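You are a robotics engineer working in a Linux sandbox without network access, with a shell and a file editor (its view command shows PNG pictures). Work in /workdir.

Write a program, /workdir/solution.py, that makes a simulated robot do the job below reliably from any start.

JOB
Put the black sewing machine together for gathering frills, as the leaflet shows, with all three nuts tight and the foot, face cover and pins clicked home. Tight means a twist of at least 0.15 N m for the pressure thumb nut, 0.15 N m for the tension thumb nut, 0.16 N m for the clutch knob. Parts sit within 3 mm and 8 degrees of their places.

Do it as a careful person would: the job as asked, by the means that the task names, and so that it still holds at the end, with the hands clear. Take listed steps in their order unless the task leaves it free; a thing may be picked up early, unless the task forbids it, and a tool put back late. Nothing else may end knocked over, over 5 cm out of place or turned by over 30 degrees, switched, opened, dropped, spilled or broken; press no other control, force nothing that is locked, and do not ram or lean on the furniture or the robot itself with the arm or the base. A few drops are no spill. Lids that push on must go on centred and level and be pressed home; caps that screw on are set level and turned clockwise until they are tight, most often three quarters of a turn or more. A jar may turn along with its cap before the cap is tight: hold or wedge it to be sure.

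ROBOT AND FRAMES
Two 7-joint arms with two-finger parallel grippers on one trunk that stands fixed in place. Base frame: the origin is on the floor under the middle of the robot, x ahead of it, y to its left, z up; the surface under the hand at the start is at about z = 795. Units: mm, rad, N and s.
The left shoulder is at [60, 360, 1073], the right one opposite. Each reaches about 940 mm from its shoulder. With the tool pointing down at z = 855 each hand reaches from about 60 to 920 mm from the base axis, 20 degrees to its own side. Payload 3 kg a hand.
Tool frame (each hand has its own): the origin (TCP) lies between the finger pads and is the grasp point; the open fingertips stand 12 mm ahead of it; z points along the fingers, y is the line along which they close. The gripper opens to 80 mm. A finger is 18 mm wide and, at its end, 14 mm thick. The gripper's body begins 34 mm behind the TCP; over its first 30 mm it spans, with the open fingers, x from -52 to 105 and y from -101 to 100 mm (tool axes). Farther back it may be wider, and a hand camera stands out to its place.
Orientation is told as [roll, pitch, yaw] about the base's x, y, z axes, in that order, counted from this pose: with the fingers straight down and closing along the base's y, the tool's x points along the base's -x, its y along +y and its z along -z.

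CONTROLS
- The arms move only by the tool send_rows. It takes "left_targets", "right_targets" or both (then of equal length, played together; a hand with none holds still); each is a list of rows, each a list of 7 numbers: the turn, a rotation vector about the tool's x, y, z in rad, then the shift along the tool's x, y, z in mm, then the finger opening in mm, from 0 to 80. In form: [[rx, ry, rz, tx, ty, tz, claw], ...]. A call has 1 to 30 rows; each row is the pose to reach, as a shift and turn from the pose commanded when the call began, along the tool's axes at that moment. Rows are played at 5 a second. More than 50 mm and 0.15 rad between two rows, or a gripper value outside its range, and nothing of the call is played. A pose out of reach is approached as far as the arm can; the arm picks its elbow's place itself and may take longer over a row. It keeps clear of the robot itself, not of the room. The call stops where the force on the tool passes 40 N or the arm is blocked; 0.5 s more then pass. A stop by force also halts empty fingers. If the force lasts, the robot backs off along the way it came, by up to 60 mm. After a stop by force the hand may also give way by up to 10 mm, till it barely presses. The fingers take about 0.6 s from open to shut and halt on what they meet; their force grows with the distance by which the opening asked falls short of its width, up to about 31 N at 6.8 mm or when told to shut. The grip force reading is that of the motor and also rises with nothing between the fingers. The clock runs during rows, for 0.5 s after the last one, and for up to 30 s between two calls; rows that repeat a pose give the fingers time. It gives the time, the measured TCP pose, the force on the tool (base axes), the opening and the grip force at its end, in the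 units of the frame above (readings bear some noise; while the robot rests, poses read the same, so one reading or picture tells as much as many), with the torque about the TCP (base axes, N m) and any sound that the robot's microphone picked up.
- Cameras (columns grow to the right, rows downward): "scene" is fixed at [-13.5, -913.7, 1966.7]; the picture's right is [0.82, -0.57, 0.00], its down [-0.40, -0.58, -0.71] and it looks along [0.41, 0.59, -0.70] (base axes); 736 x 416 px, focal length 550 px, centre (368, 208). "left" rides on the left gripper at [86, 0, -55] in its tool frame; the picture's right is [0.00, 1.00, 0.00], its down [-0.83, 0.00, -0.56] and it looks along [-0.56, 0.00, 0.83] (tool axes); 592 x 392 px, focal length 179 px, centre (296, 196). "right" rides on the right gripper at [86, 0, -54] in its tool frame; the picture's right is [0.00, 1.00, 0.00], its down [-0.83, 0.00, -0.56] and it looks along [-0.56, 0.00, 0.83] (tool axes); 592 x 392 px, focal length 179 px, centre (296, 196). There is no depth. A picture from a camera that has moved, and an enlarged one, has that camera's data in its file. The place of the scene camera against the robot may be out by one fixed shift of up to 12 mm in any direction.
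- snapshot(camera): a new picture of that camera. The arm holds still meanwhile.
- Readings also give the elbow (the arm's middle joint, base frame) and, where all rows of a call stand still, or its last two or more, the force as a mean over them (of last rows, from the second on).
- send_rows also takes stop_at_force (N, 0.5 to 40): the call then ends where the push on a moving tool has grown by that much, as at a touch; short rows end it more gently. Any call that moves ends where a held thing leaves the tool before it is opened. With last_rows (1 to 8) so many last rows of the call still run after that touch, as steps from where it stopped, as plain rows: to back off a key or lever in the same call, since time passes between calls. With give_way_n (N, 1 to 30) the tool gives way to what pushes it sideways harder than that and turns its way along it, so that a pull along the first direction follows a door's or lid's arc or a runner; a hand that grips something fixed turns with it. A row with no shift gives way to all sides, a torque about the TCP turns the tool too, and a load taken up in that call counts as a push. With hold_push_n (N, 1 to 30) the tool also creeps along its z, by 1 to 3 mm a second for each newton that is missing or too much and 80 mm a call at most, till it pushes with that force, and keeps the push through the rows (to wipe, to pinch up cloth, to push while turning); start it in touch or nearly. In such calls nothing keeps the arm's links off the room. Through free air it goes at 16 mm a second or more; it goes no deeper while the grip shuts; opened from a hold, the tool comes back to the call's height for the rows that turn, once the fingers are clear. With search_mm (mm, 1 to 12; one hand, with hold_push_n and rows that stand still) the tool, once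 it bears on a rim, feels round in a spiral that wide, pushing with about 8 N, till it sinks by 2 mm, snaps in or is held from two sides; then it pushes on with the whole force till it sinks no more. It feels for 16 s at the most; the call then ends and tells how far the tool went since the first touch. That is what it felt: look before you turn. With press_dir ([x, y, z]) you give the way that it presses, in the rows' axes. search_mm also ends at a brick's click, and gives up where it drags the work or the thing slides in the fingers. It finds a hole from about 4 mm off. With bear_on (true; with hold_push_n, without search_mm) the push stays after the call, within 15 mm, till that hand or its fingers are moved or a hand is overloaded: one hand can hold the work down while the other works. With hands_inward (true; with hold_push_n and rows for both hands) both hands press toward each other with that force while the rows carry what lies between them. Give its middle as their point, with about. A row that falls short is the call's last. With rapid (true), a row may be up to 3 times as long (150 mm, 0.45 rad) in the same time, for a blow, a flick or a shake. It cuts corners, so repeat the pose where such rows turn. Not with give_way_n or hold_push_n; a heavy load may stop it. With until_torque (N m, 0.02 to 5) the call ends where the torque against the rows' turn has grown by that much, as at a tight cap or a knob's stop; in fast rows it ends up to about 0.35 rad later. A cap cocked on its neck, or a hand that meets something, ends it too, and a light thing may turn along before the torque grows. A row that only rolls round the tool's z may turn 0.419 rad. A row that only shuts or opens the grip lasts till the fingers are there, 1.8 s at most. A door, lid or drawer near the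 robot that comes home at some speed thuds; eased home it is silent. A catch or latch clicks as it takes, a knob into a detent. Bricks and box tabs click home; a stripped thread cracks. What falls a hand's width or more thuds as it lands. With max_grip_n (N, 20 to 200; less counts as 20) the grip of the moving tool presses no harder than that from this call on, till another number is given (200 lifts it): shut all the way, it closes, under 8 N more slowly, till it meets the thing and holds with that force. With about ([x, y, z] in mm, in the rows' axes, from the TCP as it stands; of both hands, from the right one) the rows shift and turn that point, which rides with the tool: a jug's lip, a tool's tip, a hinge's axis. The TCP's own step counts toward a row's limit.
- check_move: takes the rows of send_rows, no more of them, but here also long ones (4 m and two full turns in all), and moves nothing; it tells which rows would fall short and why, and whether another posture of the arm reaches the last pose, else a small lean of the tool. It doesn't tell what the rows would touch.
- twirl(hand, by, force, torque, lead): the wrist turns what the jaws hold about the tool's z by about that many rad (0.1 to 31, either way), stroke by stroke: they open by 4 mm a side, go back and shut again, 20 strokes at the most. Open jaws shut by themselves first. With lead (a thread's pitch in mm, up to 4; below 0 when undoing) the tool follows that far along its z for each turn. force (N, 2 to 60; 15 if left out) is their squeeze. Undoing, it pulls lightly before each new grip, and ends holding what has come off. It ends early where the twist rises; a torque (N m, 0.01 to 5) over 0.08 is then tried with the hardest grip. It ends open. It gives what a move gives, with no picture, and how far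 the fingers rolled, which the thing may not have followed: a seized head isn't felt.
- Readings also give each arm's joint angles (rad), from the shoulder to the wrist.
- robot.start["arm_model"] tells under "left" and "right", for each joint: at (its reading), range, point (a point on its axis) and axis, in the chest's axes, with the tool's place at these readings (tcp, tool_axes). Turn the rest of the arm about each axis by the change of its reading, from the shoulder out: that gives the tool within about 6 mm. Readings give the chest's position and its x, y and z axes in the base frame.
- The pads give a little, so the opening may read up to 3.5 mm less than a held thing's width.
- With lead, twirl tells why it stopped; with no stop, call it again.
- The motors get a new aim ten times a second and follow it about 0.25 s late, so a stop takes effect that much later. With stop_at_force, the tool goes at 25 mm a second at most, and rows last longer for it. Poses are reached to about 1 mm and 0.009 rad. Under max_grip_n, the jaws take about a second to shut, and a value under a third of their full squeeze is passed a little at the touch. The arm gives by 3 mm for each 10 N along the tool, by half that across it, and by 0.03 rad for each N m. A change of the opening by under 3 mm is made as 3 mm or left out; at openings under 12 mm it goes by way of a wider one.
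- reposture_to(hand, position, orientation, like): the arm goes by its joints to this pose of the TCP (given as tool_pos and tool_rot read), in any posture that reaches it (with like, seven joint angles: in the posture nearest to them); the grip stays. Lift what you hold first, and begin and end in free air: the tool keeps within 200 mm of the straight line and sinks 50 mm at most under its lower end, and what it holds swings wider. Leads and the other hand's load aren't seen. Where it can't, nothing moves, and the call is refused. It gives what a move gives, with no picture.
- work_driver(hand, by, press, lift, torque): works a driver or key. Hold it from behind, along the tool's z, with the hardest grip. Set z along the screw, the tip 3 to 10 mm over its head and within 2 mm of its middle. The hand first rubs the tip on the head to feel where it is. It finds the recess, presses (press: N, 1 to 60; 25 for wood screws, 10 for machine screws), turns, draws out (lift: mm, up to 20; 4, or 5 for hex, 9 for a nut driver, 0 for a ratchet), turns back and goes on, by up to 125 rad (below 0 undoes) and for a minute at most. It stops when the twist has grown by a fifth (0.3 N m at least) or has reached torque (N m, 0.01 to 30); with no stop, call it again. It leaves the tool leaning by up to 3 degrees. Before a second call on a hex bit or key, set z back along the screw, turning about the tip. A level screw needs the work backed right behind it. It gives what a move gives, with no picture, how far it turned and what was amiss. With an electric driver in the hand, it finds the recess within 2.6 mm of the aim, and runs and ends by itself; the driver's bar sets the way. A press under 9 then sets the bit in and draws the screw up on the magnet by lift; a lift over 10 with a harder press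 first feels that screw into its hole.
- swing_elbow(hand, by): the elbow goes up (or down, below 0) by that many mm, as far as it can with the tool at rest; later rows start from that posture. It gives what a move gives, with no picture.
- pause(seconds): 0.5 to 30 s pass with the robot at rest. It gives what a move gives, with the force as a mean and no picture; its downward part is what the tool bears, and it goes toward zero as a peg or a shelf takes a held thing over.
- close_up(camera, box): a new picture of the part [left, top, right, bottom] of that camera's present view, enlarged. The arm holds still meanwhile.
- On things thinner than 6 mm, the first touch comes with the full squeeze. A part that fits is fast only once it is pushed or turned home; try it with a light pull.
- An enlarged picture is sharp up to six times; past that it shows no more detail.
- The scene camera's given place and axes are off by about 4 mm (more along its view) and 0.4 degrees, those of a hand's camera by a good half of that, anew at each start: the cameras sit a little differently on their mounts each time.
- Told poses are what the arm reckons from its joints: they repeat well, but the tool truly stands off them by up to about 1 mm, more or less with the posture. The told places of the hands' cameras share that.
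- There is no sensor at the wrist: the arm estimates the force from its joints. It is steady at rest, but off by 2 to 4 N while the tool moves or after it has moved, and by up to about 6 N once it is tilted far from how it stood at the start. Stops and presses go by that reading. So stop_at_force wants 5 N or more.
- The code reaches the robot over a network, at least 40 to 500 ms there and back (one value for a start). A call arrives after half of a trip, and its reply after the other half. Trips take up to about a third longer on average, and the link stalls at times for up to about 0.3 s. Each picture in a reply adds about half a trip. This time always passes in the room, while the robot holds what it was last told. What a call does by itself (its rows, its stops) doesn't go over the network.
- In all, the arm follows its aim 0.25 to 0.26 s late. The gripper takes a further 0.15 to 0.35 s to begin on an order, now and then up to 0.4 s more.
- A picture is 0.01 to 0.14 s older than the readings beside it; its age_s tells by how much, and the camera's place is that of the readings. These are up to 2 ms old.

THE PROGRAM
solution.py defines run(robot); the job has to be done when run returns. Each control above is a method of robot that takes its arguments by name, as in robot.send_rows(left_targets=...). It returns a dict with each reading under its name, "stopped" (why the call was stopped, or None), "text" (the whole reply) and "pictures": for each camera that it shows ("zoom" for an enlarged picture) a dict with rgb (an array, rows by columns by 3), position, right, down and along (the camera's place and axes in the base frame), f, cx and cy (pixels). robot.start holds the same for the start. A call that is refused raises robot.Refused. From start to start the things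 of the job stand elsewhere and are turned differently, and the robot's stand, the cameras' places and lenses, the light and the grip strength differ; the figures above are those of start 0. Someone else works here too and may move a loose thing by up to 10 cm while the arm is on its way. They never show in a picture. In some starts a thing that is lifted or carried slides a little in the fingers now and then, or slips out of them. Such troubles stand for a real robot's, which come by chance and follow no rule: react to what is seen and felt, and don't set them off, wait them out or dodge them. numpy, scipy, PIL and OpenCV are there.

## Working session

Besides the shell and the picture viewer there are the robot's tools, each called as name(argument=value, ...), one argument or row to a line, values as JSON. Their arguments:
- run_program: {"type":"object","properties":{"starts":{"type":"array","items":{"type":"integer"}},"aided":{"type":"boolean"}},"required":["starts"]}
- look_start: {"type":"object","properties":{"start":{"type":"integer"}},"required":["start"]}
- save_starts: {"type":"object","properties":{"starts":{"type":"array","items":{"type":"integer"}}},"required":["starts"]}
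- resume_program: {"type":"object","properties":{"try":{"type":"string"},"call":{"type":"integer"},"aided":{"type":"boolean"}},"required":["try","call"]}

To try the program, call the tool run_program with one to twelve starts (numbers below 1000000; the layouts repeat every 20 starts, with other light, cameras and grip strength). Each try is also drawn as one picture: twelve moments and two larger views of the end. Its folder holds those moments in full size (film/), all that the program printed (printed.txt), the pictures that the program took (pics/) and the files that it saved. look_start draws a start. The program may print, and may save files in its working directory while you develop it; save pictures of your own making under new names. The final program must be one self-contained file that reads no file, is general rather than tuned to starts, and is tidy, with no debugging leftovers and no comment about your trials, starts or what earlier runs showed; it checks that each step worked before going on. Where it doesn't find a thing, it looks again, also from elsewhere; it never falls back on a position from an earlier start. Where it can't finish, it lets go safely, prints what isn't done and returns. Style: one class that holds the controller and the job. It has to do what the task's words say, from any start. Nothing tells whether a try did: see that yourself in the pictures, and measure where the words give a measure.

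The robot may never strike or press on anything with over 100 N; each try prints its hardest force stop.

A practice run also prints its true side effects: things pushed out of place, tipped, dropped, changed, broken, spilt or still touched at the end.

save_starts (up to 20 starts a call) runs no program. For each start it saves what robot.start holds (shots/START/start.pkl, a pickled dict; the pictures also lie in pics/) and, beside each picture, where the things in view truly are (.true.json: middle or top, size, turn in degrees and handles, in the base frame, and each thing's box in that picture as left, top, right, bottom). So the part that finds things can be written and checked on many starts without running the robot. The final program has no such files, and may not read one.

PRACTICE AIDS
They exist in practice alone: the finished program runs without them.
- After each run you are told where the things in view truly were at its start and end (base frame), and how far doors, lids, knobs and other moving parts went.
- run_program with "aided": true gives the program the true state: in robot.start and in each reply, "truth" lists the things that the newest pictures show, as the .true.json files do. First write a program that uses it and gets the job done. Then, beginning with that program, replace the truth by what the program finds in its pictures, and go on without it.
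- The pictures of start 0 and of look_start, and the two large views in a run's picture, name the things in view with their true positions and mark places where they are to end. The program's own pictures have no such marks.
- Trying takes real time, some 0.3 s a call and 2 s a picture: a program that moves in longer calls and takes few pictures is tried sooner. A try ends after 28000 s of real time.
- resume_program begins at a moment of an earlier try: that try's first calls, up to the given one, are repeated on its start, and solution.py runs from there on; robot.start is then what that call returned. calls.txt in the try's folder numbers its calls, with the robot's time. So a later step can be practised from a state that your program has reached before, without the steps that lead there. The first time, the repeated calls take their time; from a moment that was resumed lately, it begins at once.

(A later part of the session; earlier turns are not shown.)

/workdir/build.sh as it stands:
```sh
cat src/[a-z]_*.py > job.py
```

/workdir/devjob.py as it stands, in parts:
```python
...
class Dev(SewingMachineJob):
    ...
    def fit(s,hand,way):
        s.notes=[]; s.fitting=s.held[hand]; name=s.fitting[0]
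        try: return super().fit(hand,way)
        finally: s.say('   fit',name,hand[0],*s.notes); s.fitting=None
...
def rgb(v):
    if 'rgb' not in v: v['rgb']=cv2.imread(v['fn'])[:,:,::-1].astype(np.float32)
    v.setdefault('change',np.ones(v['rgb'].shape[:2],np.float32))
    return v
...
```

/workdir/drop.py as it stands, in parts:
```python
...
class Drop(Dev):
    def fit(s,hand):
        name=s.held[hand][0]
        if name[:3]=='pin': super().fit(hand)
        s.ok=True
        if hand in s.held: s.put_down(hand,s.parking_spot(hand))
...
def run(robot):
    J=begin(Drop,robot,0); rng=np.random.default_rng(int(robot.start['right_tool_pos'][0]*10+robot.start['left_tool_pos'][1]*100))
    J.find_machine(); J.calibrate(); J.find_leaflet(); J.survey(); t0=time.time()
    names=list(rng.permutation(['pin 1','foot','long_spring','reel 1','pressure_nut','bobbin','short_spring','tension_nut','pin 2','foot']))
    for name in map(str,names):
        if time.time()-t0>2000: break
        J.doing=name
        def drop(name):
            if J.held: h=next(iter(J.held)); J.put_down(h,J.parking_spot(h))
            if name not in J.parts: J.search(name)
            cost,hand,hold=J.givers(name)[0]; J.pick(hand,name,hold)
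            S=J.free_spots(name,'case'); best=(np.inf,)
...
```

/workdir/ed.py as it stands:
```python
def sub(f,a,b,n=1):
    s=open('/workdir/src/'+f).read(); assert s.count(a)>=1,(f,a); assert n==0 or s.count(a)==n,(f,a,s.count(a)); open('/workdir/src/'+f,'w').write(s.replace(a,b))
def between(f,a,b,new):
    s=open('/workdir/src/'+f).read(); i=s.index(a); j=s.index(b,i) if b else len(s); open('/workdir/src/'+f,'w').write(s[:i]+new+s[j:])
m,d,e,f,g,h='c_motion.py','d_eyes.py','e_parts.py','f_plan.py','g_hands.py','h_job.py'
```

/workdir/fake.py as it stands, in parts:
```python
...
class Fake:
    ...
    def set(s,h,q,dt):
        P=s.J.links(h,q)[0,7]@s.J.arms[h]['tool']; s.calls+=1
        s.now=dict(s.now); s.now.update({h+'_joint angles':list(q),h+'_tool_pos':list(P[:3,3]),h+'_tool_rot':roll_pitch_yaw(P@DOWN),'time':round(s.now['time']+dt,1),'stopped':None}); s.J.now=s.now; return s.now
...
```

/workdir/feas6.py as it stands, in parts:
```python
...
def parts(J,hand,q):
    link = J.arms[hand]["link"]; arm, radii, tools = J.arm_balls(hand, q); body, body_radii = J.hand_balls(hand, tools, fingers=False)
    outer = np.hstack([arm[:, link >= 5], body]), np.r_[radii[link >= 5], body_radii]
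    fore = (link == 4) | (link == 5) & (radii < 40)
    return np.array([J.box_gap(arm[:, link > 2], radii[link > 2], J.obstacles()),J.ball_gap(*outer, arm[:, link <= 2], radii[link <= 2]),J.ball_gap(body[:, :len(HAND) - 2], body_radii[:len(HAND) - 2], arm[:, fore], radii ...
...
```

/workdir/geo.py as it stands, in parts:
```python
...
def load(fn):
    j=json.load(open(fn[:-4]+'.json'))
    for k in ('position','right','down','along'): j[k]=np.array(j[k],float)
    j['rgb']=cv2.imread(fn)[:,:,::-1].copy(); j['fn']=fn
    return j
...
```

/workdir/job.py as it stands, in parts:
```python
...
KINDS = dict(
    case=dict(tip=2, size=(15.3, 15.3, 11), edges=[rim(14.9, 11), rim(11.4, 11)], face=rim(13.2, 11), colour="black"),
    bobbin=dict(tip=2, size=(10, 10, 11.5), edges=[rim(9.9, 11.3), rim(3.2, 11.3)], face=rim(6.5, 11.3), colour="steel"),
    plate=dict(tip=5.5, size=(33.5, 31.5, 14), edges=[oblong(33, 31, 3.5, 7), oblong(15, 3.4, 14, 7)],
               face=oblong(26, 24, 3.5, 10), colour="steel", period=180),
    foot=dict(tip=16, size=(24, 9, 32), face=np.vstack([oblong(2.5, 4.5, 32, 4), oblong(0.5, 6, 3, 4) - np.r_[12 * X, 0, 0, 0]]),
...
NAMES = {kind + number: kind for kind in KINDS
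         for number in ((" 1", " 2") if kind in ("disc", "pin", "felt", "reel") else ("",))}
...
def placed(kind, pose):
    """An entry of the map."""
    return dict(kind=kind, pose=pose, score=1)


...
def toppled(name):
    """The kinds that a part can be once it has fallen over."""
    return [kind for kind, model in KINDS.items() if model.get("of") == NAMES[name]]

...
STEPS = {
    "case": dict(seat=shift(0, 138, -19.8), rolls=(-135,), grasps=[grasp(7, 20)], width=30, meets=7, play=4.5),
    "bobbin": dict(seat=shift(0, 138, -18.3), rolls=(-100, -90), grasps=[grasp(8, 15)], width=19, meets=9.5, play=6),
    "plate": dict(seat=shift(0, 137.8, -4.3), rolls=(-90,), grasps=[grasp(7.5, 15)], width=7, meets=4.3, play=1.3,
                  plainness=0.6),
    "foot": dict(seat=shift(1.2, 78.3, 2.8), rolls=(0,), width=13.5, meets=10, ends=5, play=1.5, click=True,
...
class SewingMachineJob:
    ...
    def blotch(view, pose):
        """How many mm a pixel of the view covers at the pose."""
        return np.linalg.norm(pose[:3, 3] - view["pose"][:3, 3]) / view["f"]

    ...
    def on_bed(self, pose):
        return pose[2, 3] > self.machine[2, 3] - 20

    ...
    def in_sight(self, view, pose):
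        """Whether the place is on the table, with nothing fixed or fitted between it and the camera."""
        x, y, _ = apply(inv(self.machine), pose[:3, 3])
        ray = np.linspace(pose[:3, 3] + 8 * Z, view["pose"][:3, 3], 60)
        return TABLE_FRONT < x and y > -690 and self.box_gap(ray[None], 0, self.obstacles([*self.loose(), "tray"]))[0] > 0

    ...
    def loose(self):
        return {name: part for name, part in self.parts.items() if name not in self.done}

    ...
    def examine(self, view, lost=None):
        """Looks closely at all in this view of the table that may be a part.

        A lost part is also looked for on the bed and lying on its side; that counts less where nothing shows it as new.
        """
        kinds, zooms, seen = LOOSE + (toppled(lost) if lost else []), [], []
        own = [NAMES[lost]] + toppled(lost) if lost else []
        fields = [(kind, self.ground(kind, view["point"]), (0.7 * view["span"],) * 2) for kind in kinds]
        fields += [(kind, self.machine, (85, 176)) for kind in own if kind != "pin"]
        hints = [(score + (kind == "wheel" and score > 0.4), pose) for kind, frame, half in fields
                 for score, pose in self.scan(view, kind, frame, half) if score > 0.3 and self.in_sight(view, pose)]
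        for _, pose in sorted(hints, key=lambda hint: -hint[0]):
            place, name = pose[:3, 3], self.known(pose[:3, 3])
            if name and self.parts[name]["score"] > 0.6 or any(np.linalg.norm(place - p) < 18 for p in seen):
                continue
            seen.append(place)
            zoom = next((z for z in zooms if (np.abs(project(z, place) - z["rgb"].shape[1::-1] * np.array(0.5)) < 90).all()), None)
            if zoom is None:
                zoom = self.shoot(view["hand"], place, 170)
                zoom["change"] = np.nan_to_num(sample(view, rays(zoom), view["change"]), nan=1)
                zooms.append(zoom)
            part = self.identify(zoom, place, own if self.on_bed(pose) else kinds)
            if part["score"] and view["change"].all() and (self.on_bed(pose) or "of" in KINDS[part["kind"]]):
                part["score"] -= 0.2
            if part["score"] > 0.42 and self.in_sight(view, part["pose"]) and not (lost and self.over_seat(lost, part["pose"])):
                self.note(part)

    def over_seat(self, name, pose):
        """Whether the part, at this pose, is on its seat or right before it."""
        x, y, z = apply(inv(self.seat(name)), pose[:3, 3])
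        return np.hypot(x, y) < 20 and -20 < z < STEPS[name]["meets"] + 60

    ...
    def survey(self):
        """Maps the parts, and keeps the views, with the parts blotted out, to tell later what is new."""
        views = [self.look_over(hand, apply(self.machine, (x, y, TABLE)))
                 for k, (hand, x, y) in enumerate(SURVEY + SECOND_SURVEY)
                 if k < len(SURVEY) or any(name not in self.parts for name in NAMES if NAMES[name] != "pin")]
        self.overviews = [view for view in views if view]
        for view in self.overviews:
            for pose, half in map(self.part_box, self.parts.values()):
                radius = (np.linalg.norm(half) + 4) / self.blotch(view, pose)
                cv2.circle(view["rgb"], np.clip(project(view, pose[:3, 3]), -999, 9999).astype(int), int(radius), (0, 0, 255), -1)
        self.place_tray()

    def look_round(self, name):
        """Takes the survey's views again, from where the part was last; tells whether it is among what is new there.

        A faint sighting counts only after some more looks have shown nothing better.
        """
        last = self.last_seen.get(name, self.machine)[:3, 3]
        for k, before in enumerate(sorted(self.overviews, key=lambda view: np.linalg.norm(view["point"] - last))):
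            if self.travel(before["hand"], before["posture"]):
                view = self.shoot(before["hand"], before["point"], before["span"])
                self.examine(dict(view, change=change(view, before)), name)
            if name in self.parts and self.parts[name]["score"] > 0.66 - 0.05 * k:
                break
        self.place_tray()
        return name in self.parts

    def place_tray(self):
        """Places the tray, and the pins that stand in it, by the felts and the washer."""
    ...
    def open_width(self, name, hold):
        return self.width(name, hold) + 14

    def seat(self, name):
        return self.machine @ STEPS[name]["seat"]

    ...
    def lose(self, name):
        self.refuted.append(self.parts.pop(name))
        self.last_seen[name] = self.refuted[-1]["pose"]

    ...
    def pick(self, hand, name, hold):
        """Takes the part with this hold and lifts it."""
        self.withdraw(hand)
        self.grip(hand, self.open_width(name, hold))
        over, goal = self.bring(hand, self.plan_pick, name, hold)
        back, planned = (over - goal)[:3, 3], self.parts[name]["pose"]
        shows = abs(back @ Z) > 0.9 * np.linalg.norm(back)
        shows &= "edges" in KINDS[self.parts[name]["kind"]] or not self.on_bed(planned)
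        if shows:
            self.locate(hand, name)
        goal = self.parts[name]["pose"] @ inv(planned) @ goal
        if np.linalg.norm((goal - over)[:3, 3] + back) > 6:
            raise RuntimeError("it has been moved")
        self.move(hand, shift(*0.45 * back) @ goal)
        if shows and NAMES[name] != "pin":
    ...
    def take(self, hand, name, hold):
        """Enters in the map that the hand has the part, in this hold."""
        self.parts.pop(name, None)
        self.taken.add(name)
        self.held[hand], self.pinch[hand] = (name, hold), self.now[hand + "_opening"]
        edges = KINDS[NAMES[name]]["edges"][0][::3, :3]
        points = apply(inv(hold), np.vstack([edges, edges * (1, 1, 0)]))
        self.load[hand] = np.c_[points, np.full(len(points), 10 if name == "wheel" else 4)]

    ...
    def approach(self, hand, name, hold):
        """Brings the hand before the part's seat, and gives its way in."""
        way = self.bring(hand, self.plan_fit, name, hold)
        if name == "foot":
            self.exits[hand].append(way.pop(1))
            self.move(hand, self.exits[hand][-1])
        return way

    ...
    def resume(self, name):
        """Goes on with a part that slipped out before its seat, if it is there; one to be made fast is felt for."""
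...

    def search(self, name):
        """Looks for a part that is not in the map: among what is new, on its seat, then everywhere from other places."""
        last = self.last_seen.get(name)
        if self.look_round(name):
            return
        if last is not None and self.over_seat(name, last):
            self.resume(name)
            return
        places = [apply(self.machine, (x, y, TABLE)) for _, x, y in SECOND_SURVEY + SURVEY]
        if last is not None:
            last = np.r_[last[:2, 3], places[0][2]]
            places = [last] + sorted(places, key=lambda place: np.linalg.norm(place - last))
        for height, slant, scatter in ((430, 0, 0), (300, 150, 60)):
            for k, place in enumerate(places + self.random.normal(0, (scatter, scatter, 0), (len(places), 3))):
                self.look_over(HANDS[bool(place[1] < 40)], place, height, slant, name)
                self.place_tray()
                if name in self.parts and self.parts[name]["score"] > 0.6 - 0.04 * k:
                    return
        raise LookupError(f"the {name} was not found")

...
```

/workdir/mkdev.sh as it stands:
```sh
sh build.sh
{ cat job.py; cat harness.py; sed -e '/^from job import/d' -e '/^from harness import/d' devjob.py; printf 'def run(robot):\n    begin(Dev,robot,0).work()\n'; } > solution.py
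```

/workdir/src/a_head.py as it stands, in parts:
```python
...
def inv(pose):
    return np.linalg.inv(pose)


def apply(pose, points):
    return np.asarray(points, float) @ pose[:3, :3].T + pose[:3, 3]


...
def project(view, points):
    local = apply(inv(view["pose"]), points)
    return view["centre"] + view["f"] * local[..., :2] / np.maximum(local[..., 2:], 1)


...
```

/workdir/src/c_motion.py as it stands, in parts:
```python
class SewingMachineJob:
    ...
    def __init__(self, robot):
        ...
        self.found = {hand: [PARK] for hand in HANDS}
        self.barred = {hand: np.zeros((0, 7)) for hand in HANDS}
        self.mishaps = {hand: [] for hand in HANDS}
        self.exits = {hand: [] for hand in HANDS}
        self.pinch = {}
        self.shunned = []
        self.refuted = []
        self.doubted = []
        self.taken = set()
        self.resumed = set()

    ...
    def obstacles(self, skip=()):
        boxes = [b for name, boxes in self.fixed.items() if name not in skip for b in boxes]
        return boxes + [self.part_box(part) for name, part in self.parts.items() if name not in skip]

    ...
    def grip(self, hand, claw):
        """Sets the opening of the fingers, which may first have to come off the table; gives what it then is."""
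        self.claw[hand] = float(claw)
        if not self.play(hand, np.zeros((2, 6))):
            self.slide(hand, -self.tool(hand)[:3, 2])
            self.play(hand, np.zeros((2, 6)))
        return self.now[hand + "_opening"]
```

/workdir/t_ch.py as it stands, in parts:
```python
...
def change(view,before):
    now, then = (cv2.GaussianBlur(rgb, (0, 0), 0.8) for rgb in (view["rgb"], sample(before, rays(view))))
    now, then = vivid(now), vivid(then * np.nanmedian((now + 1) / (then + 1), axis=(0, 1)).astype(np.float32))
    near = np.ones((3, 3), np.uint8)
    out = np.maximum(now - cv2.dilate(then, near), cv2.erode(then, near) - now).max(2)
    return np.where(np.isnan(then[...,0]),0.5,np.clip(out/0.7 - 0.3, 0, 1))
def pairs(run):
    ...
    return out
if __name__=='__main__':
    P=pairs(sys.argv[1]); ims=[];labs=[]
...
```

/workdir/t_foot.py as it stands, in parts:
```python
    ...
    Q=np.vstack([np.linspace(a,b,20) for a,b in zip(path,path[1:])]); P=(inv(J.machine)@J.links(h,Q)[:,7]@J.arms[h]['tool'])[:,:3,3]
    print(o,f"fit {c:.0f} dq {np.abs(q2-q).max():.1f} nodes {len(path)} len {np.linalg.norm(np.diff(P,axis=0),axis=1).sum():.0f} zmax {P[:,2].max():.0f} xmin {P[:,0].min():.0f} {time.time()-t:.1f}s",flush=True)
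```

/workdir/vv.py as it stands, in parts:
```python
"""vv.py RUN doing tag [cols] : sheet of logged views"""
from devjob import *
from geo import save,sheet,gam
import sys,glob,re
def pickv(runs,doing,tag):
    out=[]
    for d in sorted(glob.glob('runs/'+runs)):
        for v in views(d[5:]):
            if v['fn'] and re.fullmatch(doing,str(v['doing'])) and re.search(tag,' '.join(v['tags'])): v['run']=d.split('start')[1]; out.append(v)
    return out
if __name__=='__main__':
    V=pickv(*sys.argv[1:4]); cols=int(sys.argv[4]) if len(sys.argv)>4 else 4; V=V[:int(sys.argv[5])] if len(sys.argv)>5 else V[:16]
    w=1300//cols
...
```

```bash
cd /workdir && python - <<'E'
from ed import *
sub(e,'''        own = [NAMES[lost]] + toppled(lost) if lost else []
''','''        own = [kind for kind in kinds if lost and KINDS[kind].get("of", kind) == NAMES[lost]]
''')
sub(e,'for kind in own if kind != "pin"]','for kind in own]')
sub(g,'''        self.parts.pop(name, None)
        self.taken.add(name)''','''        self.taken[name] = self.parts.pop(name, None)''')
sub(m,'self.taken = set()','self.taken = {}')
sub(g,'''        self.last_seen[name] = self.refuted[-1]["pose"]''','''        self.last_seen.setdefault(name, self.refuted[-1]["pose"])''')
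between(h,'    def search(','        places = [apply','''    def search(self, name):
        """Looks for a part that is not in the map: among what is new, on its seat, a pin in its cup, then everywhere."""
        last = self.last_seen.get(name)
        if self.look_round(name):
            return
        if last is not None and self.over_seat(name, last):
            self.resume(name)
        elif (self.taken.get(name) or {}).get("kind") == "pin":
            self.parts[name], self.taken[name] = self.taken[name], None
        else:
            self.search_everywhere(name, last)

    def search_everywhere(self, name, last):
''')
s=open('drop.py').read()
s=s.replace("def fit(s,hand):","def approach(s,hand,name,hold):\n        return super().approach(hand,name,hold) if name[:3]=='pin' else None\n    def fit(s,hand,way):").replace("super().fit(hand)","super().fit(hand,way)")
open('drop.py','w').write(s)
E
sh build.sh; cat > t_ex.py <<'E'
from t_ch import pairs
from vv import *
from fake import Fake
class T(SewingMachineJob):
    def shoot(s,hand,point,span): s.z+=1; return dict(s.cur)
    def note(s,part): s.log.append(f"{part['kind']} {part['score']:.2f} {apply(inv(s.machine),part['pose'][:3,3]).round().tolist()}")
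def test(run,name,a,n,done):
    J=T(Fake(0)); J.__dict__.update(pickle.load(open(f'runs/{run}/map.pkl','rb'))); J.place_tray(); parts=dict(J.parts)
    for d in done: J.parts[d]=placed(NAMES[d],J.seat(d)); J.done.append(d)
    J.parts.pop(name,None); seen=set()
    for v,b,dd in pairs(run):
        if v['n']<a or b['n'] in seen or len(seen)>=n: continue
        seen.add(b['n']); rgb(v); rgb(b); t=time.time()
        for pose,half in map(J.part_box,parts.values()):
            cv2.circle(b['rgb'],np.clip(project(b,pose[:3,3]),-999,9999).astype(int),int((np.linalg.norm(half)+4)/J.blotch(b,pose)),(0,0,255),-1)
        J.cur=dict(v,change=change(v,b)); J.z=0; J.log=[]; J.examine(J.cur,name)
        print(run,name,v['n'],apply(inv(J.machine),v['point'])[:2].round(),'zooms',J.z,J.log,f'{time.time()-t:.1f}s')
S=list(STEPS)
if __name__=='__main__':
    test('025_start235','pin 2',847,7,S[:S.index('pin 2')])
    test('025_start231','bobbin',133,7,['case'])
    test('025_start230','pressure_nut',523,7,S[:S.index('pressure_nut')])
    test('025_start224','tension_nut',400,7,S[:S.index('tension_nut')])
E
python t_ex.py
```

```text
025_start235 pin 2 853 [190.  90.] zooms 2 ['lying pin 0.62 [71.0, 148.0, 0.0]'] 3.6s
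025_start235 pin 2 860 [-140.   90.] zooms 1 [] 3.6s
025_start235 pin 2 866 [290. 250.] zooms 0 [] 3.7s
025_start235 pin 2 869 [170. 390.] zooms 1 [] 3.6s
025_start235 pin 2 909 [ 30. 520.] zooms 1 [] 3.6s
025_start235 pin 2 917 [270. -40.] zooms 8 [] 4.4s
025_start235 pin 2 925 [-110.  400.] zooms 0 [] 3.5s
025_start231 bobbin 146 [-140.   90.] zooms 1 [] 3.5s
025_start231 bobbin 154 [190.  90.] zooms 3 [] 3.5s
025_start231 bobbin 167 [-110.  400.] zooms 0 [] 3.5s
025_start231 bobbin 172 [170. 390.] zooms 0 [] 3.5s
025_start231 bobbin 234 [ 170. -200.] zooms 4 ['lying bobbin 0.47 [-5.0, -215.0, -60.0]'] 4.4s
025_start231 bobbin 278 [-140. -160.] zooms 3 ['lying bobbin 0.47 [-241.0, -170.0, -60.0]', 'reel 0.97 [-6.0, -262.0, -60.0]', 'lying bobbin 0.45 [-242.0, -372.0, -60.0]', 'long_spring 0.79 [-215.0, -245.0, -60.0]'] 4.7s
025_start231 bobbin 335 [ -60. -450.] zooms 1 ['long_spring 0.51 [73.0, -417.0, -60.0]'] 3.7s
025_start230 pressure_nut 530 [-140.   90.] zooms 0 [] 3.5s
025_start230 pressure_nut 535 [190.  90.] zooms 1 ['lying pressure_nut 0.58 [9.0, 90.0, 0.0]'] 3.6s
025_start230 pressure_nut 543 [-140. -160.] zooms 12 ['long_spring 0.76 [28.0, -373.0, -60.0]', 'lying pressure_nut 0.49 [-70.0, 19.0, 0.0]', 'lying pressure_nut 0.42 [-72.0, -59.0, 0.0]', 'lying pressure_nut 0.44 [-239.0, -171.0, -60.0]'] 5.4s
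025_start230 pressure_nut 580 [ -60. -450.] zooms 0 [] 3.5s
025_start230 pressure_nut 593 [ 170. -200.] zooms 3 [] 4.1s
025_start230 pressure_nut 776 [170. 390.] zooms 1 [] 3.6s
025_start230 pressure_nut 816 [-110.  400.] zooms 0 [] 3.4s
025_start224 tension_nut 415 [-140.   90.] zooms 3 ['lying tension_nut 0.51 [-28.0, 53.0, 0.0]', 'long_spring 0.81 [-217.0, -89.0, -60.0]'] 3.7s
025_start224 tension_nut 432 [-140. -160.] zooms 3 ['lying tension_nut 0.56 [-74.0, 10.0, 0.0]'] 3.5s
025_start224 tension_nut 436 [190.  90.] zooms 1 ['lying tension_nut 0.69 [5.0, 90.0, 0.0]'] 3.6s
025_start224 tension_nut 443 [-110.  400.] zooms 0 [] 3.5s
025_start224 tension_nut 463 [ 170. -200.] zooms 2 ['washer 0.45 [39.0, -253.0, -60.0]'] 4.2s
025_start224 tension_nut 518 [ -60. -450.] zooms 0 [] 3.4s
```

```bash
cd /workdir && python - <<'E'
from ed import *
sub(e,'''self.obstacles([*self.loose(), "tray"]))[0] > 0''','''self.obstacles([*self.loose(), "tray"]))[0] > 4''')
between(e,'''            if part["score"] and view["change"].all()''','    def over_seat(','''            if part["score"] > 0.42 and self.in_sight(view, part["pose"]) and not (lost and self.over_seat(lost, part["pose"])):
                model = KINDS[part["kind"]]
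                doubt = 0.2 * (view["change"].all() and (self.on_bed(pose) or "of" in model))
                if part["score"] > 0.42 + doubt:
                    self.note(dict(part, score=part["score"] - doubt - 0.15 * (self.on_bed(pose) and "around" in model)))

''')
sub(e,'''A lost part is also looked for on the bed and lying on its side; that counts less where nothing shows it as new.
''','''A lost part is also looked for on the bed and lying on its side. That counts less where no earlier view shows
        it to be new, and so does a mere patch on the bed, which mirrors things.
''')
sub(g,'''            self.grip(hand, self.open_width(name, hold))
            self.lose(name)
            raise RuntimeError("the fingers did not get it")''','''            self.grip(hand, self.open_width(name, hold))
            self.refuted.append(self.parts[name])
            self.lose(name)
            raise RuntimeError("the fingers did not get it")''')
between(h,'''        if self.look_round(name):
            return
''','    def search_everywhere','''        self.look_round(name)
        if name in self.parts and self.parts[name]["score"] > 0.55:
            return
        if last is not None and self.over_seat(name, last):
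            self.resume(name)
        elif name not in self.parts and (self.taken.get(name) or {}).get("kind") == "pin":
            self.parts[name], self.taken[name] = self.taken[name], None
        elif name not in self.parts:
            self.search_everywhere(name, last)

''')
sub(e,'''        """Takes the survey's views again, from where the part was last; tells whether it is among what is new there.
''','''        """Takes the survey's views again, beginning where the part was last, till it is among what is new in one.
''')
sub(e,'''        self.place_tray()
        return name in self.parts
''','''        self.place_tray()
''')
E
sh mkdev.sh; python -c "import solution"; python t_ex.py | grep -v '\[\]'; python t_b3.py | head -8 | awk '{print $NF}' | xargs
```

```text
025_start235 pin 2 853 [190.  90.] zooms 1 ['lying pin 0.47 [71.0, 148.0, 0.0]'] 3.6s
025_start231 bobbin 234 [ 170. -200.] zooms 4 ['lying bobbin 0.47 [-5.0, -215.0, -60.0]'] 4.6s
025_start231 bobbin 278 [-140. -160.] zooms 3 ['lying bobbin 0.47 [-241.0, -170.0, -60.0]', 'reel 0.97 [-6.0, -262.0, -60.0]', 'lying bobbin 0.45 [-242.0, -372.0, -60.0]', 'long_spring 0.79 [-215.0, -245.0, -60.0]'] 4.8s
025_start231 bobbin 335 [ -60. -450.] zooms 1 ['long_spring 0.51 [73.0, -417.0, -60.0]'] 3.7s
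025_start230 pressure_nut 543 [-140. -160.] zooms 12 ['long_spring 0.76 [28.0, -373.0, -60.0]', 'lying pressure_nut 0.34 [-70.0, 19.0, 0.0]', 'lying pressure_nut 0.27 [-72.0, -59.0, 0.0]', 'lying pressure_nut 0.44 [-239.0, -171.0, -60.0]', 'lying pressure_nut 0.28 [-16.0, 54.0, 0.0]'] 5.3s
025_start224 tension_nut 415 [-140.   90.] zooms 1 ['long_spring 0.81 [-217.0, -89.0, -60.0]'] 3.6s
025_start224 tension_nut 432 [-140. -160.] zooms 1 ['lying tension_nut 0.41 [-74.0, 10.0, 0.0]'] 3.4s
025_start224 tension_nut 463 [ 170. -200.] zooms 2 ['washer 0.45 [39.0, -253.0, -60.0]'] 4.0s
15.9 14.6 17.3 17.2 373] 311] 257] 198]
```

```bash
cd /workdir; ls; wc -l src/[a-z]_*.py job.py solution.py; cat build.sh mkdev.sh; ls runs | tail -20
```

```text
D017.pkl
M.pkl
P0.pkl
Q0.pkl
__pycache__
ba.py
build.sh
collect.py
dev.py
devjob.py
dr.sh
drop.py
ds.py
ed.py
fake.py
feas.py
feas2.py
feas3.py
feas4.py
feas5.py
feas6.py
geo.py
harness.py
iss.sh
job.py
last.sh
lay.py
lg.py
lg2.py
mech.py
mkdev.sh
mosaic.py
o1.txt
o2.txt
ov.py
pics
pics.py
resume.txt
runs
shots
solution.py
src
src_020
src_021
src_023
src_025
start0
stub.py
t_awk.py
t_awk2.py
t_awk3.py
t_b3.py
t_cal.py
t_cal2.py
t_ch.py
t_det.py
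t_ex.py
t_foot.py
t_h.py
t_hold.py
t_kin.py
t_lea.py
t_ly.py
t_ly2.py
t_ly3.py
t_odd.py
t_p2.py
t_p3.py
t_p4.py
t_p5.py
t_p6.py
t_p7.py
t_p8.py
t_par.py
t_plan.py
t_r.py
t_ref.py
t_refu.py
t_route.py
t_rz.py
t_seat.py
t_seat2.py
t_self.py
t_slip.py
t_slip2.py
tr.sh
truth.py
tw.py
v
v1.py
v2.py
v3.py
v4.py
v5.py
v6.py
v7.py
v8.py
v9.py
vv.py
   156 src/a_head.py
    39 src/b_const.py
    72 src/b_kinds.py
    41 src/b_steps.py
   452 src/c_motion.py
   183 src/d_eyes.py
   239 src/e_parts.py
   192 src/f_plan.py
   302 src/g_hands.py
   102 src/h_job.py
  1778 job.py
  1903 solution.py
  5459 total
cat src/[a-z]_*.py > job.py
sh build.sh
{ cat job.py; cat harness.py; sed -e '/^from job import/d' -e '/^from harness import/d' devjob.py; printf 'def run(robot):\n    begin(Dev,robot,0).work()\n'; } > solution.py
023_start199
023_start206
024_start200
024_start202
024_start204
024_start207
024_start212
024_start217
025_start220
025_start222
025_start223
025_start224
025_start225
025_start227
025_start228
025_start230
025_start231
025_start235
025_start236
025_start237
```

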